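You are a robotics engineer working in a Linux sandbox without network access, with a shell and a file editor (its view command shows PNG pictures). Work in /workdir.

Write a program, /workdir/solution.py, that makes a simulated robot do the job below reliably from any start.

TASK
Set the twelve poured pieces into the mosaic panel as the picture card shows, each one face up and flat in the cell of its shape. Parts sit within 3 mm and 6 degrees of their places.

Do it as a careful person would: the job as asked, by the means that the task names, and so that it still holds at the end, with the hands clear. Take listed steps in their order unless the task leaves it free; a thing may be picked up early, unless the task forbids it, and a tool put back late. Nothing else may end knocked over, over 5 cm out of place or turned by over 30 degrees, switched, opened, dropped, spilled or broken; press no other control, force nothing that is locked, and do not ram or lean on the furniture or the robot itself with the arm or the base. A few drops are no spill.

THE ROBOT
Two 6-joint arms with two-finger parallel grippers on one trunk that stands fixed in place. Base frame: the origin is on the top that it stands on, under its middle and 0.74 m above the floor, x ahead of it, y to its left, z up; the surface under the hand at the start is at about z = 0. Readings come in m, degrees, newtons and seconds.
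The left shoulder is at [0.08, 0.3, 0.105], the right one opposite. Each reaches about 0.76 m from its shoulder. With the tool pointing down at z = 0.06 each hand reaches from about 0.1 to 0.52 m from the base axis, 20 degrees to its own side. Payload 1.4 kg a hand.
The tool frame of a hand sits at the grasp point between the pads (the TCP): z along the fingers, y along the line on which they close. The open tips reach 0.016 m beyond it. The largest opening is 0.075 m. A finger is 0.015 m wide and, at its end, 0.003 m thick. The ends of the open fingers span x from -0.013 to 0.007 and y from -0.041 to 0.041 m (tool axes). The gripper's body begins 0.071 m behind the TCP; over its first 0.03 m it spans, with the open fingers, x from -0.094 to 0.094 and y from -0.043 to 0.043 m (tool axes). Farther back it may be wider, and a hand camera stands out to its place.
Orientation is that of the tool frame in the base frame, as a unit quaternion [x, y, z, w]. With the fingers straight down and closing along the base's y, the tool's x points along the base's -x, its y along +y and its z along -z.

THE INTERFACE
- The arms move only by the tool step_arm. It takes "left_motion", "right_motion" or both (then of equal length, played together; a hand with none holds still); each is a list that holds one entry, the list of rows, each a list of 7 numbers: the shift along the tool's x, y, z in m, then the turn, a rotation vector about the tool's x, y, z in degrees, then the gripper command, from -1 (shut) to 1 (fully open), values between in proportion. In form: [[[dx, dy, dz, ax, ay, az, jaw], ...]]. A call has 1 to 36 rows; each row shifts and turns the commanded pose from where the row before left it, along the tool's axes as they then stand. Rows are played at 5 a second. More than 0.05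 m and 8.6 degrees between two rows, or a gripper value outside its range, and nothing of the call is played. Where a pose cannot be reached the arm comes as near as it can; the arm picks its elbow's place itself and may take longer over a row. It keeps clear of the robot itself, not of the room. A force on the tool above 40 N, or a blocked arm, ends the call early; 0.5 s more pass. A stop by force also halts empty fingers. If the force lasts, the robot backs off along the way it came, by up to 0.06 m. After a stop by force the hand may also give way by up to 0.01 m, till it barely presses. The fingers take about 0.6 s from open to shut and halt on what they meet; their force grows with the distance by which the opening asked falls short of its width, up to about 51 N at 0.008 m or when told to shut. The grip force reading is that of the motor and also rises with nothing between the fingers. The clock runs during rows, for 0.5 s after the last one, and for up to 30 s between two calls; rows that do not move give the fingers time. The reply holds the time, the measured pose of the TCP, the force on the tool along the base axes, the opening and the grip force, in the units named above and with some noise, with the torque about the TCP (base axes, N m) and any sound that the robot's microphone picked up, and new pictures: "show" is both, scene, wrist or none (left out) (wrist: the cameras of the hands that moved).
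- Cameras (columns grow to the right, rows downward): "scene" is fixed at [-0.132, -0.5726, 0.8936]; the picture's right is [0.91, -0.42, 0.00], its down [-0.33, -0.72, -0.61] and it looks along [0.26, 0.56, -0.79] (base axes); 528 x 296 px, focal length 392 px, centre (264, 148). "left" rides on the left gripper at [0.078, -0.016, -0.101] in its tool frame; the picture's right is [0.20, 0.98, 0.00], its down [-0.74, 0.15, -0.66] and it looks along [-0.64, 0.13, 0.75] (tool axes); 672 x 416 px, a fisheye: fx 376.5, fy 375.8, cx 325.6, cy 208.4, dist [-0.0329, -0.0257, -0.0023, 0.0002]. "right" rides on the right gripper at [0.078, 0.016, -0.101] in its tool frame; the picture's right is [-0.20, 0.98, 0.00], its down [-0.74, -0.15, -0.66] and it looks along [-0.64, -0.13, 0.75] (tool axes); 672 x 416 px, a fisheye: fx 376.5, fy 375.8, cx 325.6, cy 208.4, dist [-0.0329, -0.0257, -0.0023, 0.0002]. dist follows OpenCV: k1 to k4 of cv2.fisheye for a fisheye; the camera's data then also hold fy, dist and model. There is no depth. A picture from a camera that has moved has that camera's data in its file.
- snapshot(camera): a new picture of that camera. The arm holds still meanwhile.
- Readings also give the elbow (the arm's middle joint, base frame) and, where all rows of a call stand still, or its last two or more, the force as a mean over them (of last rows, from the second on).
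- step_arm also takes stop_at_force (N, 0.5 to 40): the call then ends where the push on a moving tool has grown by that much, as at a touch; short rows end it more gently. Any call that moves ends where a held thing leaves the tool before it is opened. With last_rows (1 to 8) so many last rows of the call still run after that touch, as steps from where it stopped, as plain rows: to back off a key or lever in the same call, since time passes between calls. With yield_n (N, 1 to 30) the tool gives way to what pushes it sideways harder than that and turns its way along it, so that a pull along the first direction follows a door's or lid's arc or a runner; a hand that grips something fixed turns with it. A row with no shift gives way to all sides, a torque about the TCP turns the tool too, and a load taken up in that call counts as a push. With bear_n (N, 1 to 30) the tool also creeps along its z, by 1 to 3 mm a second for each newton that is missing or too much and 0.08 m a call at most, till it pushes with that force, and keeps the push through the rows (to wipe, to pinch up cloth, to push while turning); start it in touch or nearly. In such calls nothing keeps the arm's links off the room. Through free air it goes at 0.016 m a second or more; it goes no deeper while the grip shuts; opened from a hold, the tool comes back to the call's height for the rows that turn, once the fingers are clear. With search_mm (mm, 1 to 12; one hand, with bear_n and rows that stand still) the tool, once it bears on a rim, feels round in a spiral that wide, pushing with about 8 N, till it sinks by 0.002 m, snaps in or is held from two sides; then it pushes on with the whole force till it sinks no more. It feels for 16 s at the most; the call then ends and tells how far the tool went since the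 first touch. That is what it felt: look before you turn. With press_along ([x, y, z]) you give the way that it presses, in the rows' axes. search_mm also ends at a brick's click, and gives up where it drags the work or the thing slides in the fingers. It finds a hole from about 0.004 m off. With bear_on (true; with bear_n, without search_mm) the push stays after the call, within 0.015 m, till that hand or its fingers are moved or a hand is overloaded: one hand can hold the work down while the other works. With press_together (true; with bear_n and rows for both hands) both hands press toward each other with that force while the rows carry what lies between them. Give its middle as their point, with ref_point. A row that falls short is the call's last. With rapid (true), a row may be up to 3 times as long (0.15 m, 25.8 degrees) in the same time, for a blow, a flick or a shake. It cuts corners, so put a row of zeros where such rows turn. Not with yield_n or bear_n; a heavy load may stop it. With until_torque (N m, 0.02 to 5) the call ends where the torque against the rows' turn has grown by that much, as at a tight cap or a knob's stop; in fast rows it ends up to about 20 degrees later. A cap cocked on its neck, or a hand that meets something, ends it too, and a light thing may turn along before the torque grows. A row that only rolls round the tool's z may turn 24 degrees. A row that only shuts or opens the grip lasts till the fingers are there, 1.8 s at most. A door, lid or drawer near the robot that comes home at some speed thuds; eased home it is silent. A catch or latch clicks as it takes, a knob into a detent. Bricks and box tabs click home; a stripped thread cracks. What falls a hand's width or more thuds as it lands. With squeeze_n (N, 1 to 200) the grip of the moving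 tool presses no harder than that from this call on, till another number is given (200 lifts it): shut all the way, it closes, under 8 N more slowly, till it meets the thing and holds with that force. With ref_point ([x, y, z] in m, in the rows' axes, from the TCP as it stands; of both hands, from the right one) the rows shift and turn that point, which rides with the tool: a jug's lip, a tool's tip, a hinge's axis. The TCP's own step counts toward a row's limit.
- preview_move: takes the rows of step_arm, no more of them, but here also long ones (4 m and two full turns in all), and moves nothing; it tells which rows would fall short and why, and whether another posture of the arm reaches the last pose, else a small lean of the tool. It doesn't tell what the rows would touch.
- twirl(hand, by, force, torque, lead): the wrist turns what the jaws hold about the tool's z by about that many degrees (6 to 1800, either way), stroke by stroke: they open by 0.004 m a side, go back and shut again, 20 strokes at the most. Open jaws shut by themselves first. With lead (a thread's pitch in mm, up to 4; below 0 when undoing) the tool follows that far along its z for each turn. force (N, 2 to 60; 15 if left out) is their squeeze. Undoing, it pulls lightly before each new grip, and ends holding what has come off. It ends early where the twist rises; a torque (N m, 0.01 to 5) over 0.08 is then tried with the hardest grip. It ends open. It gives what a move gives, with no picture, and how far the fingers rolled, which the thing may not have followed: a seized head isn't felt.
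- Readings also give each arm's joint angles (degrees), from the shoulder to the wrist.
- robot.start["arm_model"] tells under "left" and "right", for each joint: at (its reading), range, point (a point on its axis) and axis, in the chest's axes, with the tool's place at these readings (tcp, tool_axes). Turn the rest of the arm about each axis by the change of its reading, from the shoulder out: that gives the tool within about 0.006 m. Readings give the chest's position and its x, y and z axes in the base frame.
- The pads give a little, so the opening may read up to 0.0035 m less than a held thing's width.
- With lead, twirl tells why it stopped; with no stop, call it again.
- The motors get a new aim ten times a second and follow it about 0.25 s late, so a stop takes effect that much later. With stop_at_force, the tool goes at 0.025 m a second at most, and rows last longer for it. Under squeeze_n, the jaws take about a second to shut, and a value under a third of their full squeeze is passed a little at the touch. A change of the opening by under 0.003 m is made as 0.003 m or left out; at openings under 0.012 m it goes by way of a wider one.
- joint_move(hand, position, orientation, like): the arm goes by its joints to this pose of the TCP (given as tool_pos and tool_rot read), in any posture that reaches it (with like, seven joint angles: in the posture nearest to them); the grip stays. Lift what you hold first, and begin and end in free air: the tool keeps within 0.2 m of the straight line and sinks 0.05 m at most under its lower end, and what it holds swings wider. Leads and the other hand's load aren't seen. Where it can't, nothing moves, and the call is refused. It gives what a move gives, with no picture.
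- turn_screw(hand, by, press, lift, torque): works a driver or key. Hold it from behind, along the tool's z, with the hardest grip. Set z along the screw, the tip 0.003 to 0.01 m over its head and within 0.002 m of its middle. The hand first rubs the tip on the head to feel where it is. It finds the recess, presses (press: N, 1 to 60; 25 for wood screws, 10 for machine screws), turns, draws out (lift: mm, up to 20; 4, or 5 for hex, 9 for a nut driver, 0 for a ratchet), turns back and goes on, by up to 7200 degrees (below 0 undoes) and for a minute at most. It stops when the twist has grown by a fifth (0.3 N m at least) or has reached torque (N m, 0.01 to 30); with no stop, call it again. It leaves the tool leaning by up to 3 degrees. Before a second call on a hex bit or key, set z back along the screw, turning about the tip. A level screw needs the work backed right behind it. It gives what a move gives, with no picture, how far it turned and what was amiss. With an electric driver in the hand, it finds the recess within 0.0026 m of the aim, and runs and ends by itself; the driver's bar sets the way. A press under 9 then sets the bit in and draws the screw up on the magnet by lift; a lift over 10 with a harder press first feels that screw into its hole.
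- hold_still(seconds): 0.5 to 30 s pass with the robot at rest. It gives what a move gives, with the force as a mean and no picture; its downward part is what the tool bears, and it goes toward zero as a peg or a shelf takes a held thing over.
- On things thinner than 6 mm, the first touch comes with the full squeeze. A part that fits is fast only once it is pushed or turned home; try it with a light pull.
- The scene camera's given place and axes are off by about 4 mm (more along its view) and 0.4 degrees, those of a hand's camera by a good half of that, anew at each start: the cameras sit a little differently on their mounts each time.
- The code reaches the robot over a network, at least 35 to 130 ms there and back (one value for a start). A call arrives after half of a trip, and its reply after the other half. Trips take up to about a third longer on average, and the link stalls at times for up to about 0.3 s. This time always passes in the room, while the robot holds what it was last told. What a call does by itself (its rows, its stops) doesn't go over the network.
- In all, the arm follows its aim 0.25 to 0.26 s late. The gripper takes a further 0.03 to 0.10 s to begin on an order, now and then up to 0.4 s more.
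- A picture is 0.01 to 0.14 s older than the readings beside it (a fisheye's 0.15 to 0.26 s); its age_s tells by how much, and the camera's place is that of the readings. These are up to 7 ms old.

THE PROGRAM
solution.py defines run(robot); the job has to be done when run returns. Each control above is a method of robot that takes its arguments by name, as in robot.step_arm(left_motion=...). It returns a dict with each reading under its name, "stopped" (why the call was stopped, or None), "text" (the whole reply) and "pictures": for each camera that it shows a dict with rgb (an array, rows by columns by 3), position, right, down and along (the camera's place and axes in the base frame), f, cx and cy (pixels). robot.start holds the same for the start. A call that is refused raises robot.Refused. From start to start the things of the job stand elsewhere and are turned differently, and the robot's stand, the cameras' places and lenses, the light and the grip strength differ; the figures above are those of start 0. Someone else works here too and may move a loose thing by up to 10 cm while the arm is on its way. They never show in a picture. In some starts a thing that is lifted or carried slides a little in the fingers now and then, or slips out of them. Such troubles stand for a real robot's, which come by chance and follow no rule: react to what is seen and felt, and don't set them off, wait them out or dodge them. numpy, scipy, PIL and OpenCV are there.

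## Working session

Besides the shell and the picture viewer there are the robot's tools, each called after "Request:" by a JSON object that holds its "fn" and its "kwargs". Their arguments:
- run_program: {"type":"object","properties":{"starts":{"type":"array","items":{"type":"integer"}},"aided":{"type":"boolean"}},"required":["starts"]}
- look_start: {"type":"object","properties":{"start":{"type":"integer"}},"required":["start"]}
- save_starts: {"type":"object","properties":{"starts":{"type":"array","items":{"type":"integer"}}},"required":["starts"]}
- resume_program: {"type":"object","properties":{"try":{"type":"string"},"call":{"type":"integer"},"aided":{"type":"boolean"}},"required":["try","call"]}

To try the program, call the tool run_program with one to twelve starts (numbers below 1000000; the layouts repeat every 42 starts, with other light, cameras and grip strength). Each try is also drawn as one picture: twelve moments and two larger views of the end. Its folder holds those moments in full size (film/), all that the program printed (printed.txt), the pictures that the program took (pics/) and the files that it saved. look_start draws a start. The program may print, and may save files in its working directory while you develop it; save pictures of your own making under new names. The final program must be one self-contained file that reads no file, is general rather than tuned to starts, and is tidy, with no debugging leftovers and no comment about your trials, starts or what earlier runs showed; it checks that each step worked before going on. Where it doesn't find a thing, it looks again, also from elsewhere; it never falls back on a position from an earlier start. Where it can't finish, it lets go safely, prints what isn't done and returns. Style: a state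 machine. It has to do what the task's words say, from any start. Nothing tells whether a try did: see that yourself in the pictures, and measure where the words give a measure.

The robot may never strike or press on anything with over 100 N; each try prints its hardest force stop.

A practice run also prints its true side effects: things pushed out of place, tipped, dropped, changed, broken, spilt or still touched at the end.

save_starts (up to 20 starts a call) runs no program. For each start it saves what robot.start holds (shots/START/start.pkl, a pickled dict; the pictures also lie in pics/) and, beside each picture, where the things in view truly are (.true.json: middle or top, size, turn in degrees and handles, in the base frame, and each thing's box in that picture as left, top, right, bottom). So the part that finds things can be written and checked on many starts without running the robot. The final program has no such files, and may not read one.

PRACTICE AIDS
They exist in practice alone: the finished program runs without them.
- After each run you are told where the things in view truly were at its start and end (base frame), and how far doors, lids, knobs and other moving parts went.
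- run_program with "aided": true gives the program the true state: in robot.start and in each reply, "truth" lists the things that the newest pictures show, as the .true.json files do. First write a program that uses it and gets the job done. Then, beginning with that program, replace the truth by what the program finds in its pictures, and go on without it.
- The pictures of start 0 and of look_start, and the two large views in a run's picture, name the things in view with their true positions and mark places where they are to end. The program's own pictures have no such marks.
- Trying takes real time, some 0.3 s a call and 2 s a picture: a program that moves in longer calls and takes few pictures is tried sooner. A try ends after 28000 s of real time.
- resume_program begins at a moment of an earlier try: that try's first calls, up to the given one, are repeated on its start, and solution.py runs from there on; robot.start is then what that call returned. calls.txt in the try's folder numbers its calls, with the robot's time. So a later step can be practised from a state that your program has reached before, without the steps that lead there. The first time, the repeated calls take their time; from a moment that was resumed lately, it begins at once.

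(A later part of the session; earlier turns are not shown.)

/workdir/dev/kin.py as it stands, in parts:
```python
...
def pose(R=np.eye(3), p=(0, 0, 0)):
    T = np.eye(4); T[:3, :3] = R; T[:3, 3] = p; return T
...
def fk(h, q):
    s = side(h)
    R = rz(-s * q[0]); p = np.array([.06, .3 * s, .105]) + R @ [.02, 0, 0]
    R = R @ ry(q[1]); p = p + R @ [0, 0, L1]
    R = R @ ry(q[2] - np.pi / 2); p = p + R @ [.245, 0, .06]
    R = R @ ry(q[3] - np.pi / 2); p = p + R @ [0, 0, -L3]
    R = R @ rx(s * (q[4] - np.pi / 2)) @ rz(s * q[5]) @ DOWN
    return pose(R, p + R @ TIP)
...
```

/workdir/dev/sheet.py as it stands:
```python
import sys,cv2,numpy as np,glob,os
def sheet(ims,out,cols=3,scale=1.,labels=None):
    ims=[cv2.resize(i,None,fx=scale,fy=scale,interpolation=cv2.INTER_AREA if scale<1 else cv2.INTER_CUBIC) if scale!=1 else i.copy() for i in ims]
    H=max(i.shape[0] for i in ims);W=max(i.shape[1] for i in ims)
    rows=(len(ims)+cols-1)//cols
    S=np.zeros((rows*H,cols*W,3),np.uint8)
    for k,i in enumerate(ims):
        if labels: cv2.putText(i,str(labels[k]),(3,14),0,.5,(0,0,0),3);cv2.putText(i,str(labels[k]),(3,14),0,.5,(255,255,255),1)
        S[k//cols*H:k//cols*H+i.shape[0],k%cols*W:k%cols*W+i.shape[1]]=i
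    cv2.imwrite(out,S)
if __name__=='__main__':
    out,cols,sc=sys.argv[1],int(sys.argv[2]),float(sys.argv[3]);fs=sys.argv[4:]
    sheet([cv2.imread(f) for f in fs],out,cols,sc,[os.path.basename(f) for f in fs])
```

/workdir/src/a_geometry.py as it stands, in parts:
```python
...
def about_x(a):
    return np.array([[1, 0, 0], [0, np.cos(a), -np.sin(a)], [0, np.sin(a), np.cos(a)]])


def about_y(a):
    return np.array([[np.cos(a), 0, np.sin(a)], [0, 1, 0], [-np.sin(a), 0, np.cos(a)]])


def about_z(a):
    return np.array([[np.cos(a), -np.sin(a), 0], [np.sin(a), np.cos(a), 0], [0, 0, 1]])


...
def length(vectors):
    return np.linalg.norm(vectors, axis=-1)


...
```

View /tmp/a.png

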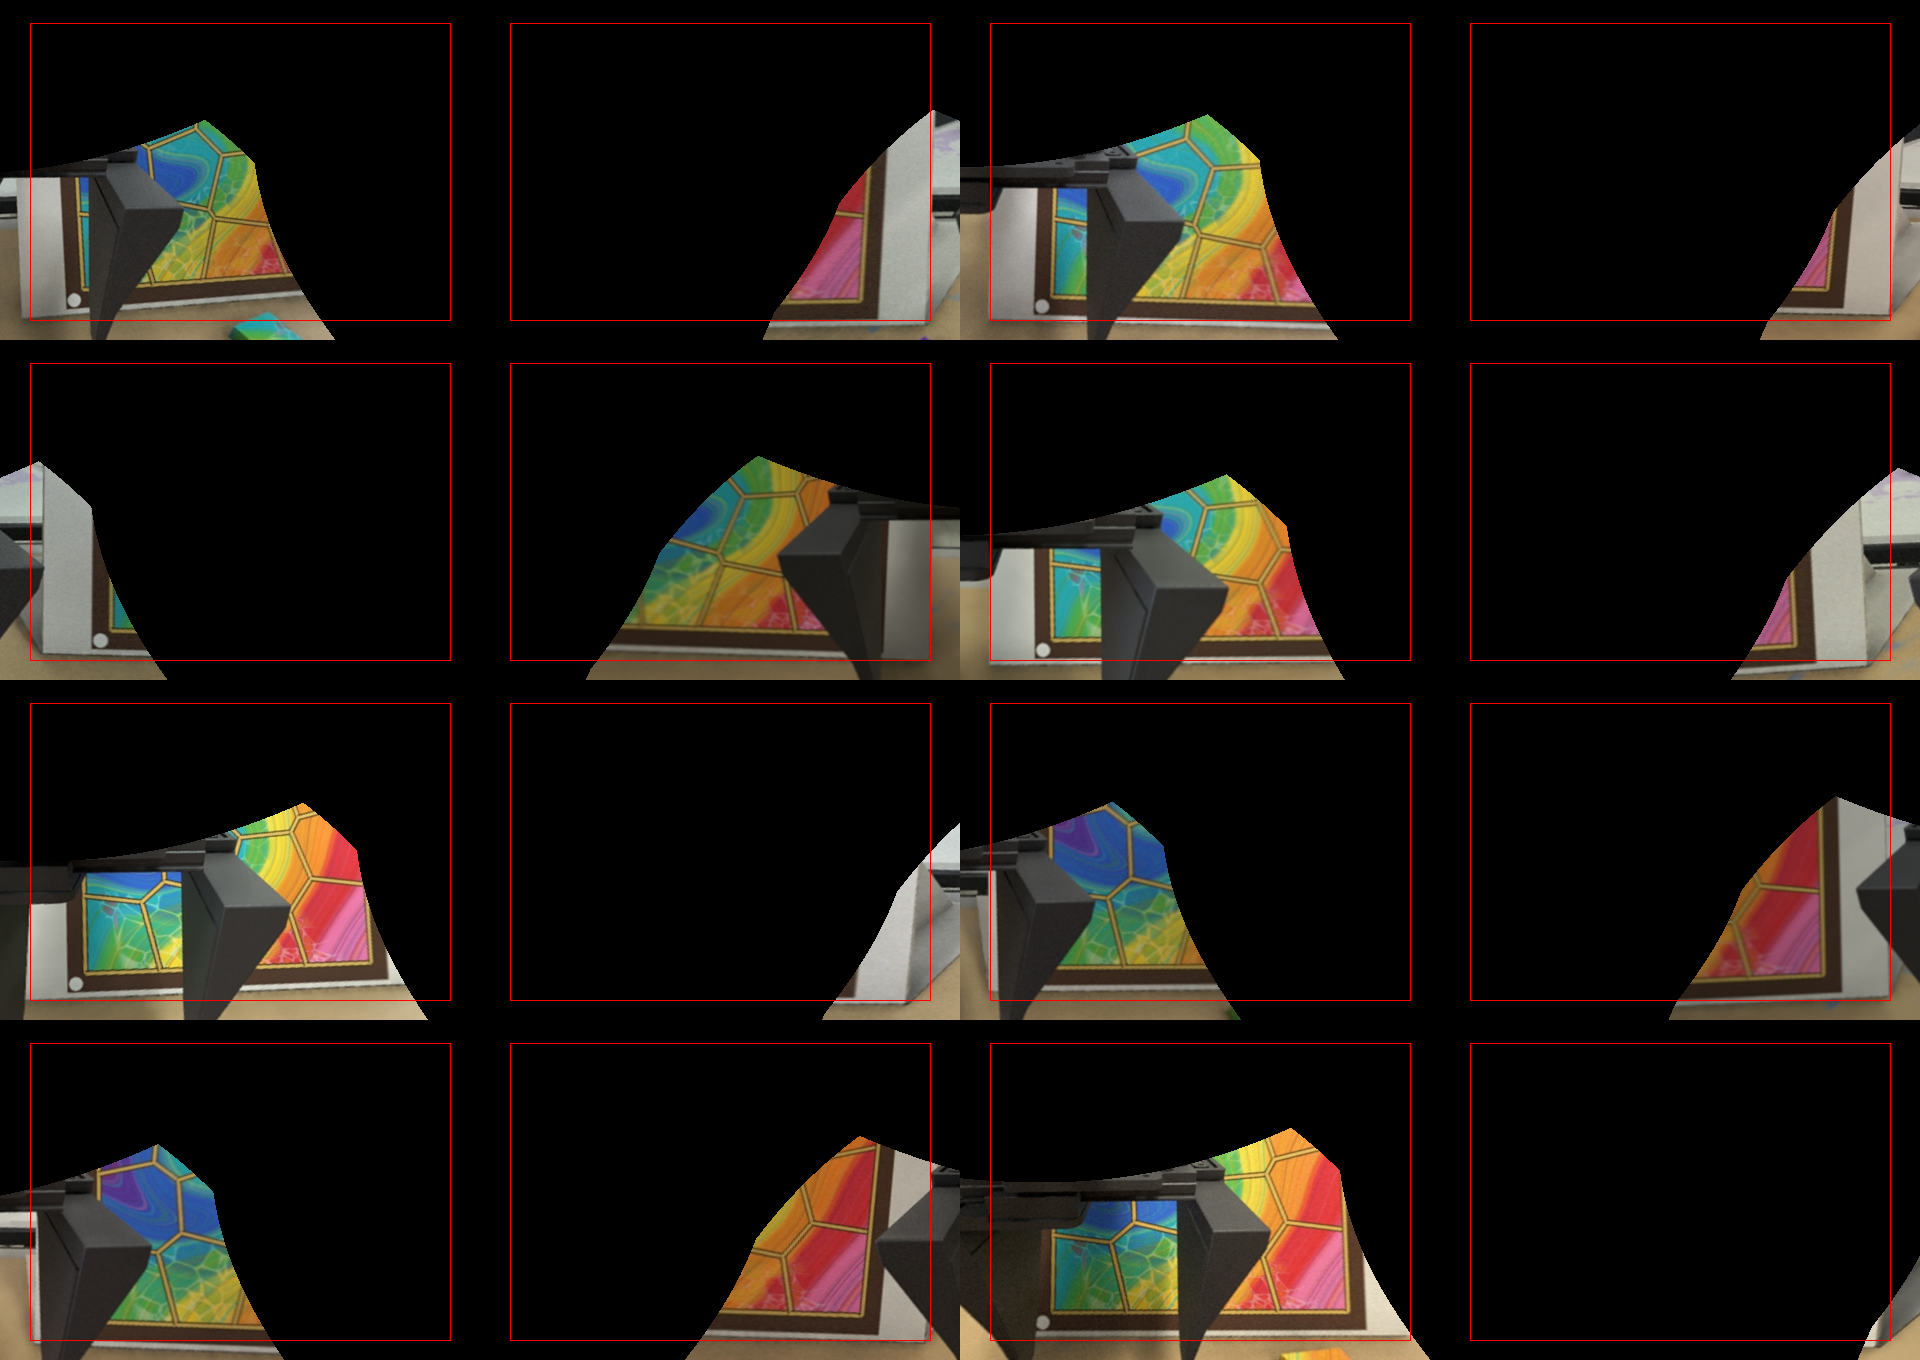

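View /tmp/b.png

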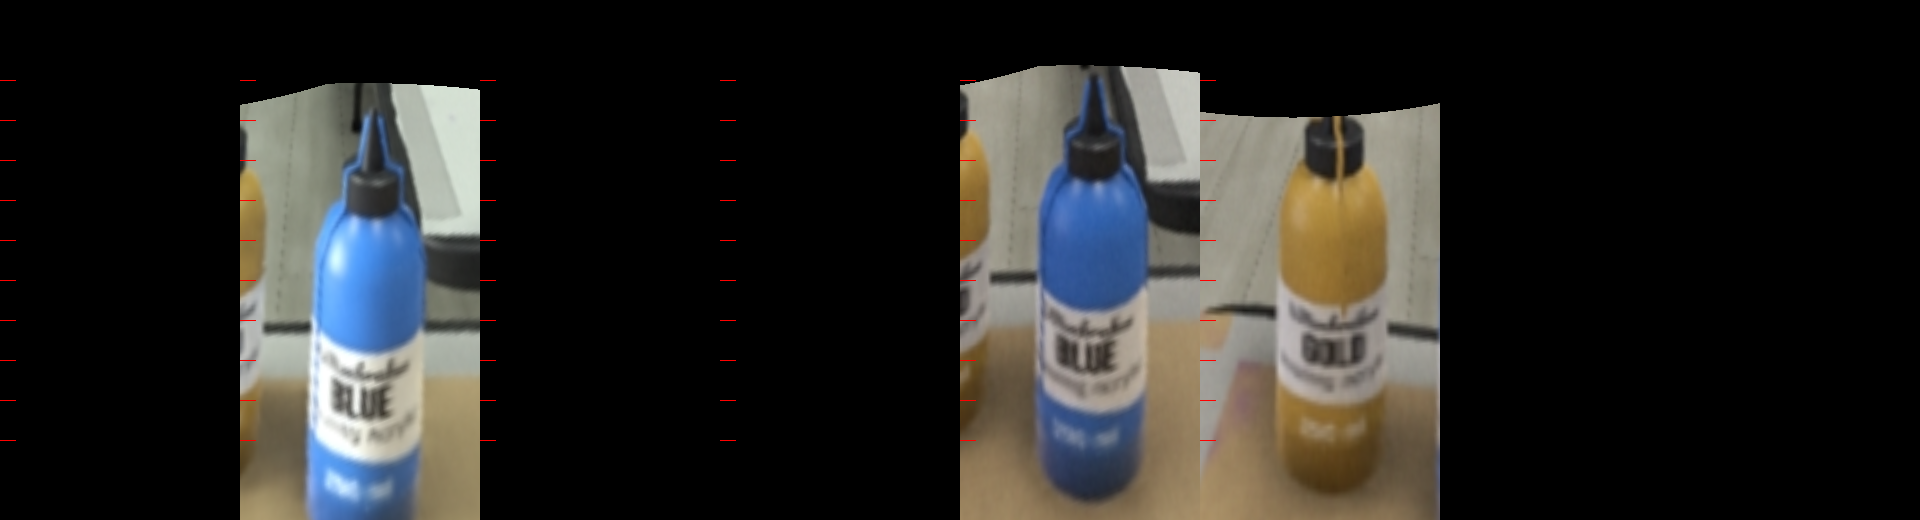

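```bash
cd /workdir/src; ls ../runs/008_start21/pics | head -8; head -12 ../runs/008_start21/calls.txt; cat ../runs/008_start21/pics/003_left.json; cat > d_arm.py <<'E'

# ---------------------------------------------------------------- the arms

SIDES = {"left": 1, "right": -1}
DOWN = np.diag([-1.0, 1.0, -1.0])
LOWEST = np.array([-148, -88, 2, -88, 2, -118]) * DEG
HIGHEST = np.array([173, 118, 175, 88, 178, 118]) * DEG
UPPER_ARM, FOREARM, WRIST = 0.264, np.array([0.245, 0, 0.06]), 0.074
WRIST_TO_TOOL = np.array([0.044, 0, 0.1663])
SHOULDER_OFFSET = 0.02
CRANK = np.arctan2(FOREARM[2], FOREARM[0])


def arm_base(side):
    return np.array([0.06, 0.3 * side, 0.105])


def skeleton(side, q):
    """Shoulder, elbow and both wrist joints, and the tool's pose, at six joint angles."""
    r = about_z(-side * q[0])
    shoulder = arm_base(side) + r[:, 0] * SHOULDER_OFFSET
    r = r @ about_y(q[1])
    elbow = shoulder + r[:, 2] * UPPER_ARM
    r = r @ about_y(q[2] - np.pi / 2)
    bend = elbow + r @ FOREARM
    r = r @ about_y(q[3] - np.pi / 2)
    wrist = bend - r[:, 2] * WRIST
    r = r @ about_x(side * (q[4] - np.pi / 2)) @ about_z(side * q[5]) @ DOWN
    return np.array([shoulder, elbow, bend, wrist]), pose(r, wrist + r @ WRIST_TO_TOOL)


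def tool_at(side, q):
    return skeleton(side, q)[1]


def joints_for(side, tool):
    """The joint angles for a tool pose; beyond its reach the arm is taken as stretched."""
    wrist = tool[:3, 3] - tool[:3, :3] @ WRIST_TO_TOOL - arm_base(side)
    bearing = np.arctan2(wrist[1], wrist[0])
    r = about_z(-bearing) @ tool[:3, :3] @ DOWN
    pitch, roll = np.arctan2(r[0, 2], r[2, 2]), -np.arcsin(min(1, max(-1, r[1, 2])))
    out = np.hypot(wrist[0], wrist[1]) - SHOULDER_OFFSET + WRIST * np.sin(pitch)
    up = wrist[2] + WRIST * np.cos(pitch)
    fore = length(FOREARM)
    elbow = np.arccos(min(1, max(-1, (out ** 2 + up ** 2 - UPPER_ARM ** 2 - fore ** 2) / (2 * UPPER_ARM * fore))))
    lift = np.arctan2(out, up) - np.arctan2(fore * np.sin(elbow), UPPER_ARM + fore * np.cos(elbow))
    return np.array([-side * bearing, lift, elbow + CRANK, pitch + np.pi - lift - elbow - CRANK,
                     np.pi / 2 + side * roll, side * np.arctan2(-r[1, 1] * 0 + r[1, 0], r[1, 1])])


def slack(q):
    """How far the joints are from their ends, and the elbow from being nearly straight."""
    return min((q - LOWEST).min(), (HIGHEST - q).min(), (q[2] - CRANK - 15 * DEG) / 2)

E
sed -i 's/-r\[1, 1\] \* 0 + //' d_arm.py; cd ../dev; cat > t.py <<'E'
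from lib import *
import kin
rng=np.random.default_rng(0);m=0
for i in range(2000):
    q=rng.uniform([-80,-20,40,0,30,-118],[80,80,140,88,150,118])*DEG;s=rng.choice([1,-1]);T=tool_at(s,q)
    assert abs(T-kin.fk('left' if s>0 else 'right',q)).max()<1e-9
    e=abs(joints_for(s,T)-q).max()
    if e>1e-6: m+=1;bad=q
print(m,m and bad/DEG)
t=time.time()
for i in range(1000): joints_for(s,T)
print(time.time()-t);t=time.time()
for i in range(1000): skeleton(s,q)
print(time.time()-t)
E
python t.py
```

```text
000_left.json
000_left.png
000_right.json
000_right.png
000_scene.json
000_scene.png
003_left.json
003_left.png
1 1.2 s joint_move
2 2.4 s joint_move
3 4.6 s step_arm
4 6.3 s step_arm
5 9.5 s step_arm
6 11.1 s step_arm
7 13.6 s step_arm
8 15.0 s step_arm
9 16.4 s step_arm
10 17.9 s step_arm
11 19.3 s step_arm
12 21.1 s step_arm
{"position": [0.3213, 0.1649, 0.3606], "right": [-0.9802, -0.1507, 0.1279], "down": [-0.1482, 0.9885, 0.0295], "along": [-0.1309, 0.0101, -0.9914], "f": 376.5, "cx": 325.6, "cy": 208.4, "fy": 375.8, "dist": [-0.0329, -0.0257, -0.0023, 0.0002], "model": "fisheye", "age_s": 0.161}0 0
0.026984691619873047
0.043422698974609375
```

```bash
cd /workdir; ls; ls src dev runs; cat src/a_geometry.py src/b_model.py
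```

```text
dev
pics
runs
shots
solution.py
src
start0
dev:
cam.py
common.py
e1.py
e2.py
e3.py
fing.py
fit2.py
fitpanel.py
hue.py
hues.txt
k0.py
kin.py
layouts.py
lib.py
mounts.pkl
pan.py
panel.pkl
panel2.pkl
pc.pkl
pc.py
rec.py
sheet.py
t.py
tex.pkl

runs:
004_start0
005_start37
006_start2
007_start2
008_start21
008_start6

src:
a_geometry.py
b_model.py
c_vision.py
d_arm.py
"""Sets the twelve poured pieces into the mosaic panel.

The hand cameras find the panel, the card and the pieces. Each piece is taken by its upper
rim, steered over its cell by sight, let in and looked at again. Lengths are in metres and
angles in radians unless a name says otherwise; poses are 4 x 4 matrices.
"""
import itertools

import cv2
import numpy as np
from scipy.spatial import ConvexHull
from scipy.spatial.transform import Rotation

cv2.setNumThreads(1)
MM = 0.001
DEG = np.pi / 180


# ---------------------------------------------------------------- poses

def turn(vector):
    return cv2.Rodrigues(np.asarray(vector, float))[0]


def turn_vector(matrix):
    return Rotation.from_matrix(matrix).as_rotvec()


def about_x(a):
    return np.array([[1, 0, 0], [0, np.cos(a), -np.sin(a)], [0, np.sin(a), np.cos(a)]])


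def about_y(a):
    return np.array([[np.cos(a), 0, np.sin(a)], [0, 1, 0], [-np.sin(a), 0, np.cos(a)]])


def about_z(a):
    return np.array([[np.cos(a), -np.sin(a), 0], [np.sin(a), np.cos(a), 0], [0, 0, 1]])


def pose(rotation=np.eye(3), position=(0, 0, 0)):
    result = np.eye(4)
    result[:3, :3], result[:3, 3] = rotation, position
    return result


def shift(x=0.0, y=0.0, z=0.0):
    return pose(position=(x, y, z))


def lying(x, y, yaw, z=0.0):
    """The pose of a thing that lies level."""
    return pose(about_z(yaw), (x, y, z))


def inverse(p):
    return pose(p[:3, :3].T, -p[:3, :3].T @ p[:3, 3])


def moved(p, points):
    return points @ p[:3, :3].T + p[:3, 3]


def nudged(p, step):
    """A pose after a step (shift, then rotation vector) along its own axes."""
    return p @ pose(turn(step[3:]), step[:3])


def step_between(a, b):
    d = inverse(a) @ b
    return np.r_[d[:3, 3], turn_vector(d[:3, :3])]


def yaw_of(p):
    return np.arctan2(p[1, 0] - p[0, 1], p[0, 0] + p[1, 1])


def tilt_of(p):
    return np.arccos(np.clip(p[2, 2], -1, 1))


def levelled(p, z=0.0):
    return lying(p[0, 3], p[1, 3], yaw_of(p), z)


def length(vectors):
    return np.linalg.norm(vectors, axis=-1)


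def unit(vectors):
    return vectors / (length(vectors)[..., None] + 1e-12)


def at_height(points, z):
    return np.concatenate([points, np.full(points.shape[:-1] + (1,), z)], axis=-1)


def spread(a, b, gap, trim=0.0):
    """Evenly spaced points from a to b, leaving out a length at either end."""
    span = length(b - a)
    count = max(1, int((span - 2 * trim) / gap) + 1)
    part = np.linspace(trim, span - trim, count) / span if count > 1 else np.array([0.5])
    return a + (b - a) * part[:, None]


class Polygon:
    """A convex outline with its corners listed anticlockwise; side i starts at corner i."""

    def __init__(self, corners):
        self.corners = np.array(corners, float)
        self.ends = np.roll(self.corners, -1, axis=0)
        along = unit(self.ends - self.corners)
        self.normals = np.c_[along[:, 1], -along[:, 0]]
        self.offsets = (self.normals * self.corners).sum(1)

    def outside(self, points):
        """How far points lie beyond the outline; below zero within it."""
        return (points[..., :2] @ self.normals.T - self.offsets).max(-1)

    def inset(self, by):
        pairs = [[i - 1, i] for i in range(len(self.corners))]
        return Polygon([np.linalg.solve(self.normals[p], self.offsets[p] - by) for p in pairs])

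    def middle(self):
        weights = self.corners[:, 0] * self.ends[:, 1] - self.corners[:, 1] * self.ends[:, 0]
        return weights @ (self.corners + self.ends) / (3 * weights.sum())

    def rim(self, gap):
        return np.concatenate([spread(a, b, gap) for a, b in zip(self.corners, self.ends)])


def rectangle(x, y):
    return Polygon([(-x, -y), (x, -y), (x, y), (-x, y)])


class Solid:
    """A convex body: its faces, and points along its edges for finding it in a picture."""

    def __init__(self, corners, gap=1.5 * MM, trim=1.5 * MM, shortest=4 * MM):
        self.corners = np.array(corners, float)
        hull = ConvexHull(self.corners)
        self.planes = np.unique(hull.equations.round(7), axis=0)
        rows = []
        for face, plane, others in zip(hull.simplices, hull.equations, hull.neighbors):
            for k in range(3):
                left, right = plane[:3], hull.equations[others[k], :3]
                a, b = self.corners[np.delete(face, k)]
                if left @ right < 0.999 and length(b - a) > shortest:
                    along = unit(np.cross(left, right))
                    rows += [(p, along, left, right) for p in spread(a, b, gap, trim)]
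        self.edges = np.array(rows).reshape(-1, 4, 3)

    def hides(self, eye, points, margin=0.0):
        """Which points lie in or behind the body for an eye; all in the body's frame."""
        start = self.planes[:, :3] @ eye + self.planes[:, 3] - margin
        rate = (points - eye) @ self.planes[:, :3].T + 1e-12
        crossing = -start / rate
        enters = np.where(rate < 0, crossing, 0).max(1).clip(0)
        return enters < np.where(rate > 0, crossing, 1).min(1).clip(max=1)


def prism(outline, low, high, bevel=0.0):
    """The corners of an upright prism, its upper edge bevelled."""
    levels = [at_height(outline.corners, low), at_height(outline.corners, high - bevel)]
    return np.concatenate(levels + ([at_height(outline.inset(bevel).corners, high)] if bevel else []))


def contour(edges, eye):
    """The edge points, with their directions, that make up a body's outline for an eye."""
    sight = eye - edges[:, 0]
    keep = ((sight * edges[:, 2]).sum(1) > 0) & ((sight * edges[:, 3]).sum(1) <= 0)
    return edges[keep, :2]


# ---------------------------------------------------------------- the things of the job

# Where the panel's ribs meet, in mm from its middle, and the junctions round each cell.
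JUNCTIONS = dict(
    A=(-100, -75), B=(-49.4, -75), C=(-13.1, -75), D=(53, -75), E=(100, -75), F=(100, -19.3),
    G=(100, 41.35), H=(100, 75), I=(38, 75), J=(-3.2, 75), K=(-57.7, 75), L=(-100, 75),
    M=(-100, 25.8), N=(-100, -22.8), a=(-62.1, 34.15), b=(-46.1, 22.2), c=(-44.8, -14.1),
    d=(-60.85, -28), e=(-8.6, 36), f=(10.2, 15.7), g=(46.7, 19.1), h=(52.5, 29.4),
    i=(59.7, -14.1), j=(42.8, -37.65), k=(0.25, -30.8), l=(-3.7, -24.05))
CELL_RIMS = "ABdN BCklcd CDjk DEFij NdcbaM clfeb lkjigf iFGhg MaKL abeJK efghIJ hGHI".split()

# The picture on the card, row by row from the top: a letter for the hue of each 5 mm
# square, in steps of 15 degrees from a (pink) over f (yellow) and q (blue) to u (violet).
PICTURE = """
    ttuutrqqpoooooomkiijjjkiggffffgffeeeeeee ttuutrrqpoooooomkiijjjkiggffffgfeeeeeeee
    ttuusqrqoooooonljiijjjkjggfgfgffeeeeeeee tuutsqqqonoooonljiikjjkjggfgfffeeeeeeeee
    uuutsqqqonoooonlkjikkjjkhggggfeeeeeeeeee uuutrqqqonooooomlkjjjkjkigggffeeeeeeeedd
    uuutrqqqpnoooooomlkjjjjjjgggggeeeeeeeedd uuutrqqqpoooooooonmlkjjjkhggggeeeeeeedcc
    uuutsqrqponoooooooonnljjjigggfeeeeeedccc uuttsqqqrpnoooooooooonkjjjggggeeeeeedccc
    uutttrqqqqqonooooooooomjjjggggeeeeeecccc tttttsqqqqqpoonnoooooonjjjggffeeeeedcccc
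    tttttsqqqqqqqppppoonoonkjkggggeeeeedcccc qrstttrqqrqqqrqqqppnoonkjkgggfeeeedccccc
    qqqrssrqqqrqqqqrrqpooomjjjgggfeeeedccccc qqqqqqqqqqqrqrqqrqooonljjhgffeeeeedccccc
    qqqqqqqqqqqrqqqqqooolllkigggfeeeedcccccc oopqqqqqqqrqqqqpoooojjkjgggffeeeedcccccc
    ooooopqqqqppoppooomljjkggggfeeeedccccccb oooooooopooppponnmkkjhggggfeeeedccccccba
    ooonnooooopppolklkkjhggggfeeeeedcccccbaa oonooooopoonnmjjkmigffffffeeeedcccccbbaa
    ooooonmmmmmmlkkkihggffffeeeeeecccccbbaaa noonmmljkmllllligggffffeeeeeedcccccbaaaa
    ooomklllmlmmkihhgggggfeeeeeeedccccbaaaaa oonkjllllkljihhggggffeeeeeedcccccbbaaaaa
    oomkikklmkjhggggggffeeeeeeecccccbbaaaabb onljjjjkkiggggggggfeeeeeeeecccdcbaaaaaba
    omkijjjkjhggggggggeeeeeeeedcccccbbaaabaa nmjijijkiggffggggfeeeeeeedcccccbbbaaabaa
""".split()
HUES = np.array([[ord(letter) - ord("a") for letter in row] for row in PICTURE]) * 15 * DEG

THICKNESS = 16 * MM
BEVEL = 1.2 * MM
INSET = 1.95 * MM
FLOOR = 14 * MM
RIB_TOP = 21 * MM
RIB_SECTION = np.array([(1.28, 14), (1.0, 20.65), (0.75, 20.95)]) * MM
BOARD = rectangle(111.8 * MM, 86.8 * MM)
BOARD_SOLID = Solid([*prism(BOARD, 2.4 * MM, FLOOR, 1.2 * MM), *at_height(BOARD.inset(1.8 * MM).corners, 0)],
                    gap=4 * MM, trim=4 * MM, shortest=0.05)
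RIB_FIELD = rectangle(101 * MM, 76 * MM)
RIB_FIELD_SOLID = Solid(prism(RIB_FIELD, FLOOR, RIB_TOP), shortest=1)


def hue_at(points):
    """The picture's hue, as a unit vector, at points of the panel."""
    row = np.clip((75 * MM - points[..., 1]) / (5 * MM), 0, 29).astype(int)
    column = np.clip((100 * MM + points[..., 0]) / (5 * MM), 0, 39).astype(int)
    return np.stack([np.cos(HUES[row, column]), np.sin(HUES[row, column])], -1)


def rib_solid(a, b):
    across = unit(np.array([b[1] - a[1], a[0] - b[0]]))
    corners = [(*(end + side * half * across), z) for end in (a, b) for side in (-1, 1) for half, z in RIB_SECTION]
    return Solid(corners, gap=3 * MM, trim=4 * MM, shortest=10 * MM)


RIBS = [[np.array(JUNCTIONS[name]) * MM for name in ends]
        for ends in sorted({min(rim[i - 1], rim[i]) + max(rim[i - 1], rim[i])
                            for rim in CELL_RIMS for i in range(len(rim))})]
RIB_EDGES = np.concatenate([rib_solid(a, b).edges for a, b in RIBS])


class Shape:
    """One piece. Its frame has the panel's axes and lies under its middle."""

    def __init__(self, rim):
        self.cell = Polygon([np.array(JUNCTIONS[name]) * MM for name in rim])
        middle = self.cell.inset(INSET).middle()
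        self.seat = shift(*middle, FLOOR)
        self.outline = Polygon(self.cell.inset(INSET).corners - middle)
        self.solid = Solid(prism(self.outline, 0, THICKNESS, BEVEL))


SHAPES = [Shape(rim) for rim in CELL_RIMS]


# ---------------------------------------------------------------- the hand

OPEN = 75 * MM
TIP = 16 * MM
# A finger's cross-sections from the tip upward: z, x from, x to, thickness (mm, tool axes).
FINGER = np.array([(16, -7.2, 5.3, 3.2), (-12.3, -28.5, 6.2, 7.6), (-44, -55, 6.5, 20.4),
                   (-62, -70, 7, 23)]) * MM


def hand_solids(opening):
    """The parts of the hand that its camera sees, in the tool's frame."""
    parts = [[(x, side * (opening / 2 + y), z) for z, *span, thick in FINGER[k:k + 2]
              for x in span for y in (0, thick)] for side in (-1, 1) for k in range(3)]
    wide = max(opening / 2 + 0.024, 0.045)
    parts.append(list(itertools.product((-0.096, 0.006), (-wide, wide), (-0.09, -0.067))))
    return [Solid(corners, shortest=1) for corners in parts]


def finger_contour(opening):
    """Points and directions along the outline of both fingers, as the camera sees it."""
    (z0, back, front, end), (z1, back1, front1, knee), (z2, _, front2, root) = FINGER[:3]
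    chain = np.array([(back1, 0.5 * MM, z1), (back, 0.5 * MM, z0), (front, 0.5 * MM, z0),
                      (front, end, z0), (front1, knee, z1), (front2, root, z2)]) + (0, opening / 2, 0)
    return np.array([(point, side * unit(a - b)) for side in (-1, 1)
                     for a, b in zip(chain[:-1] * (1, side, 1), chain[1:] * (1, side, 1))
                     for point in spread(a, b, 0.5 * MM if length(a - b) < 5 * MM else 2 * MM, 0.7 * MM)])
```

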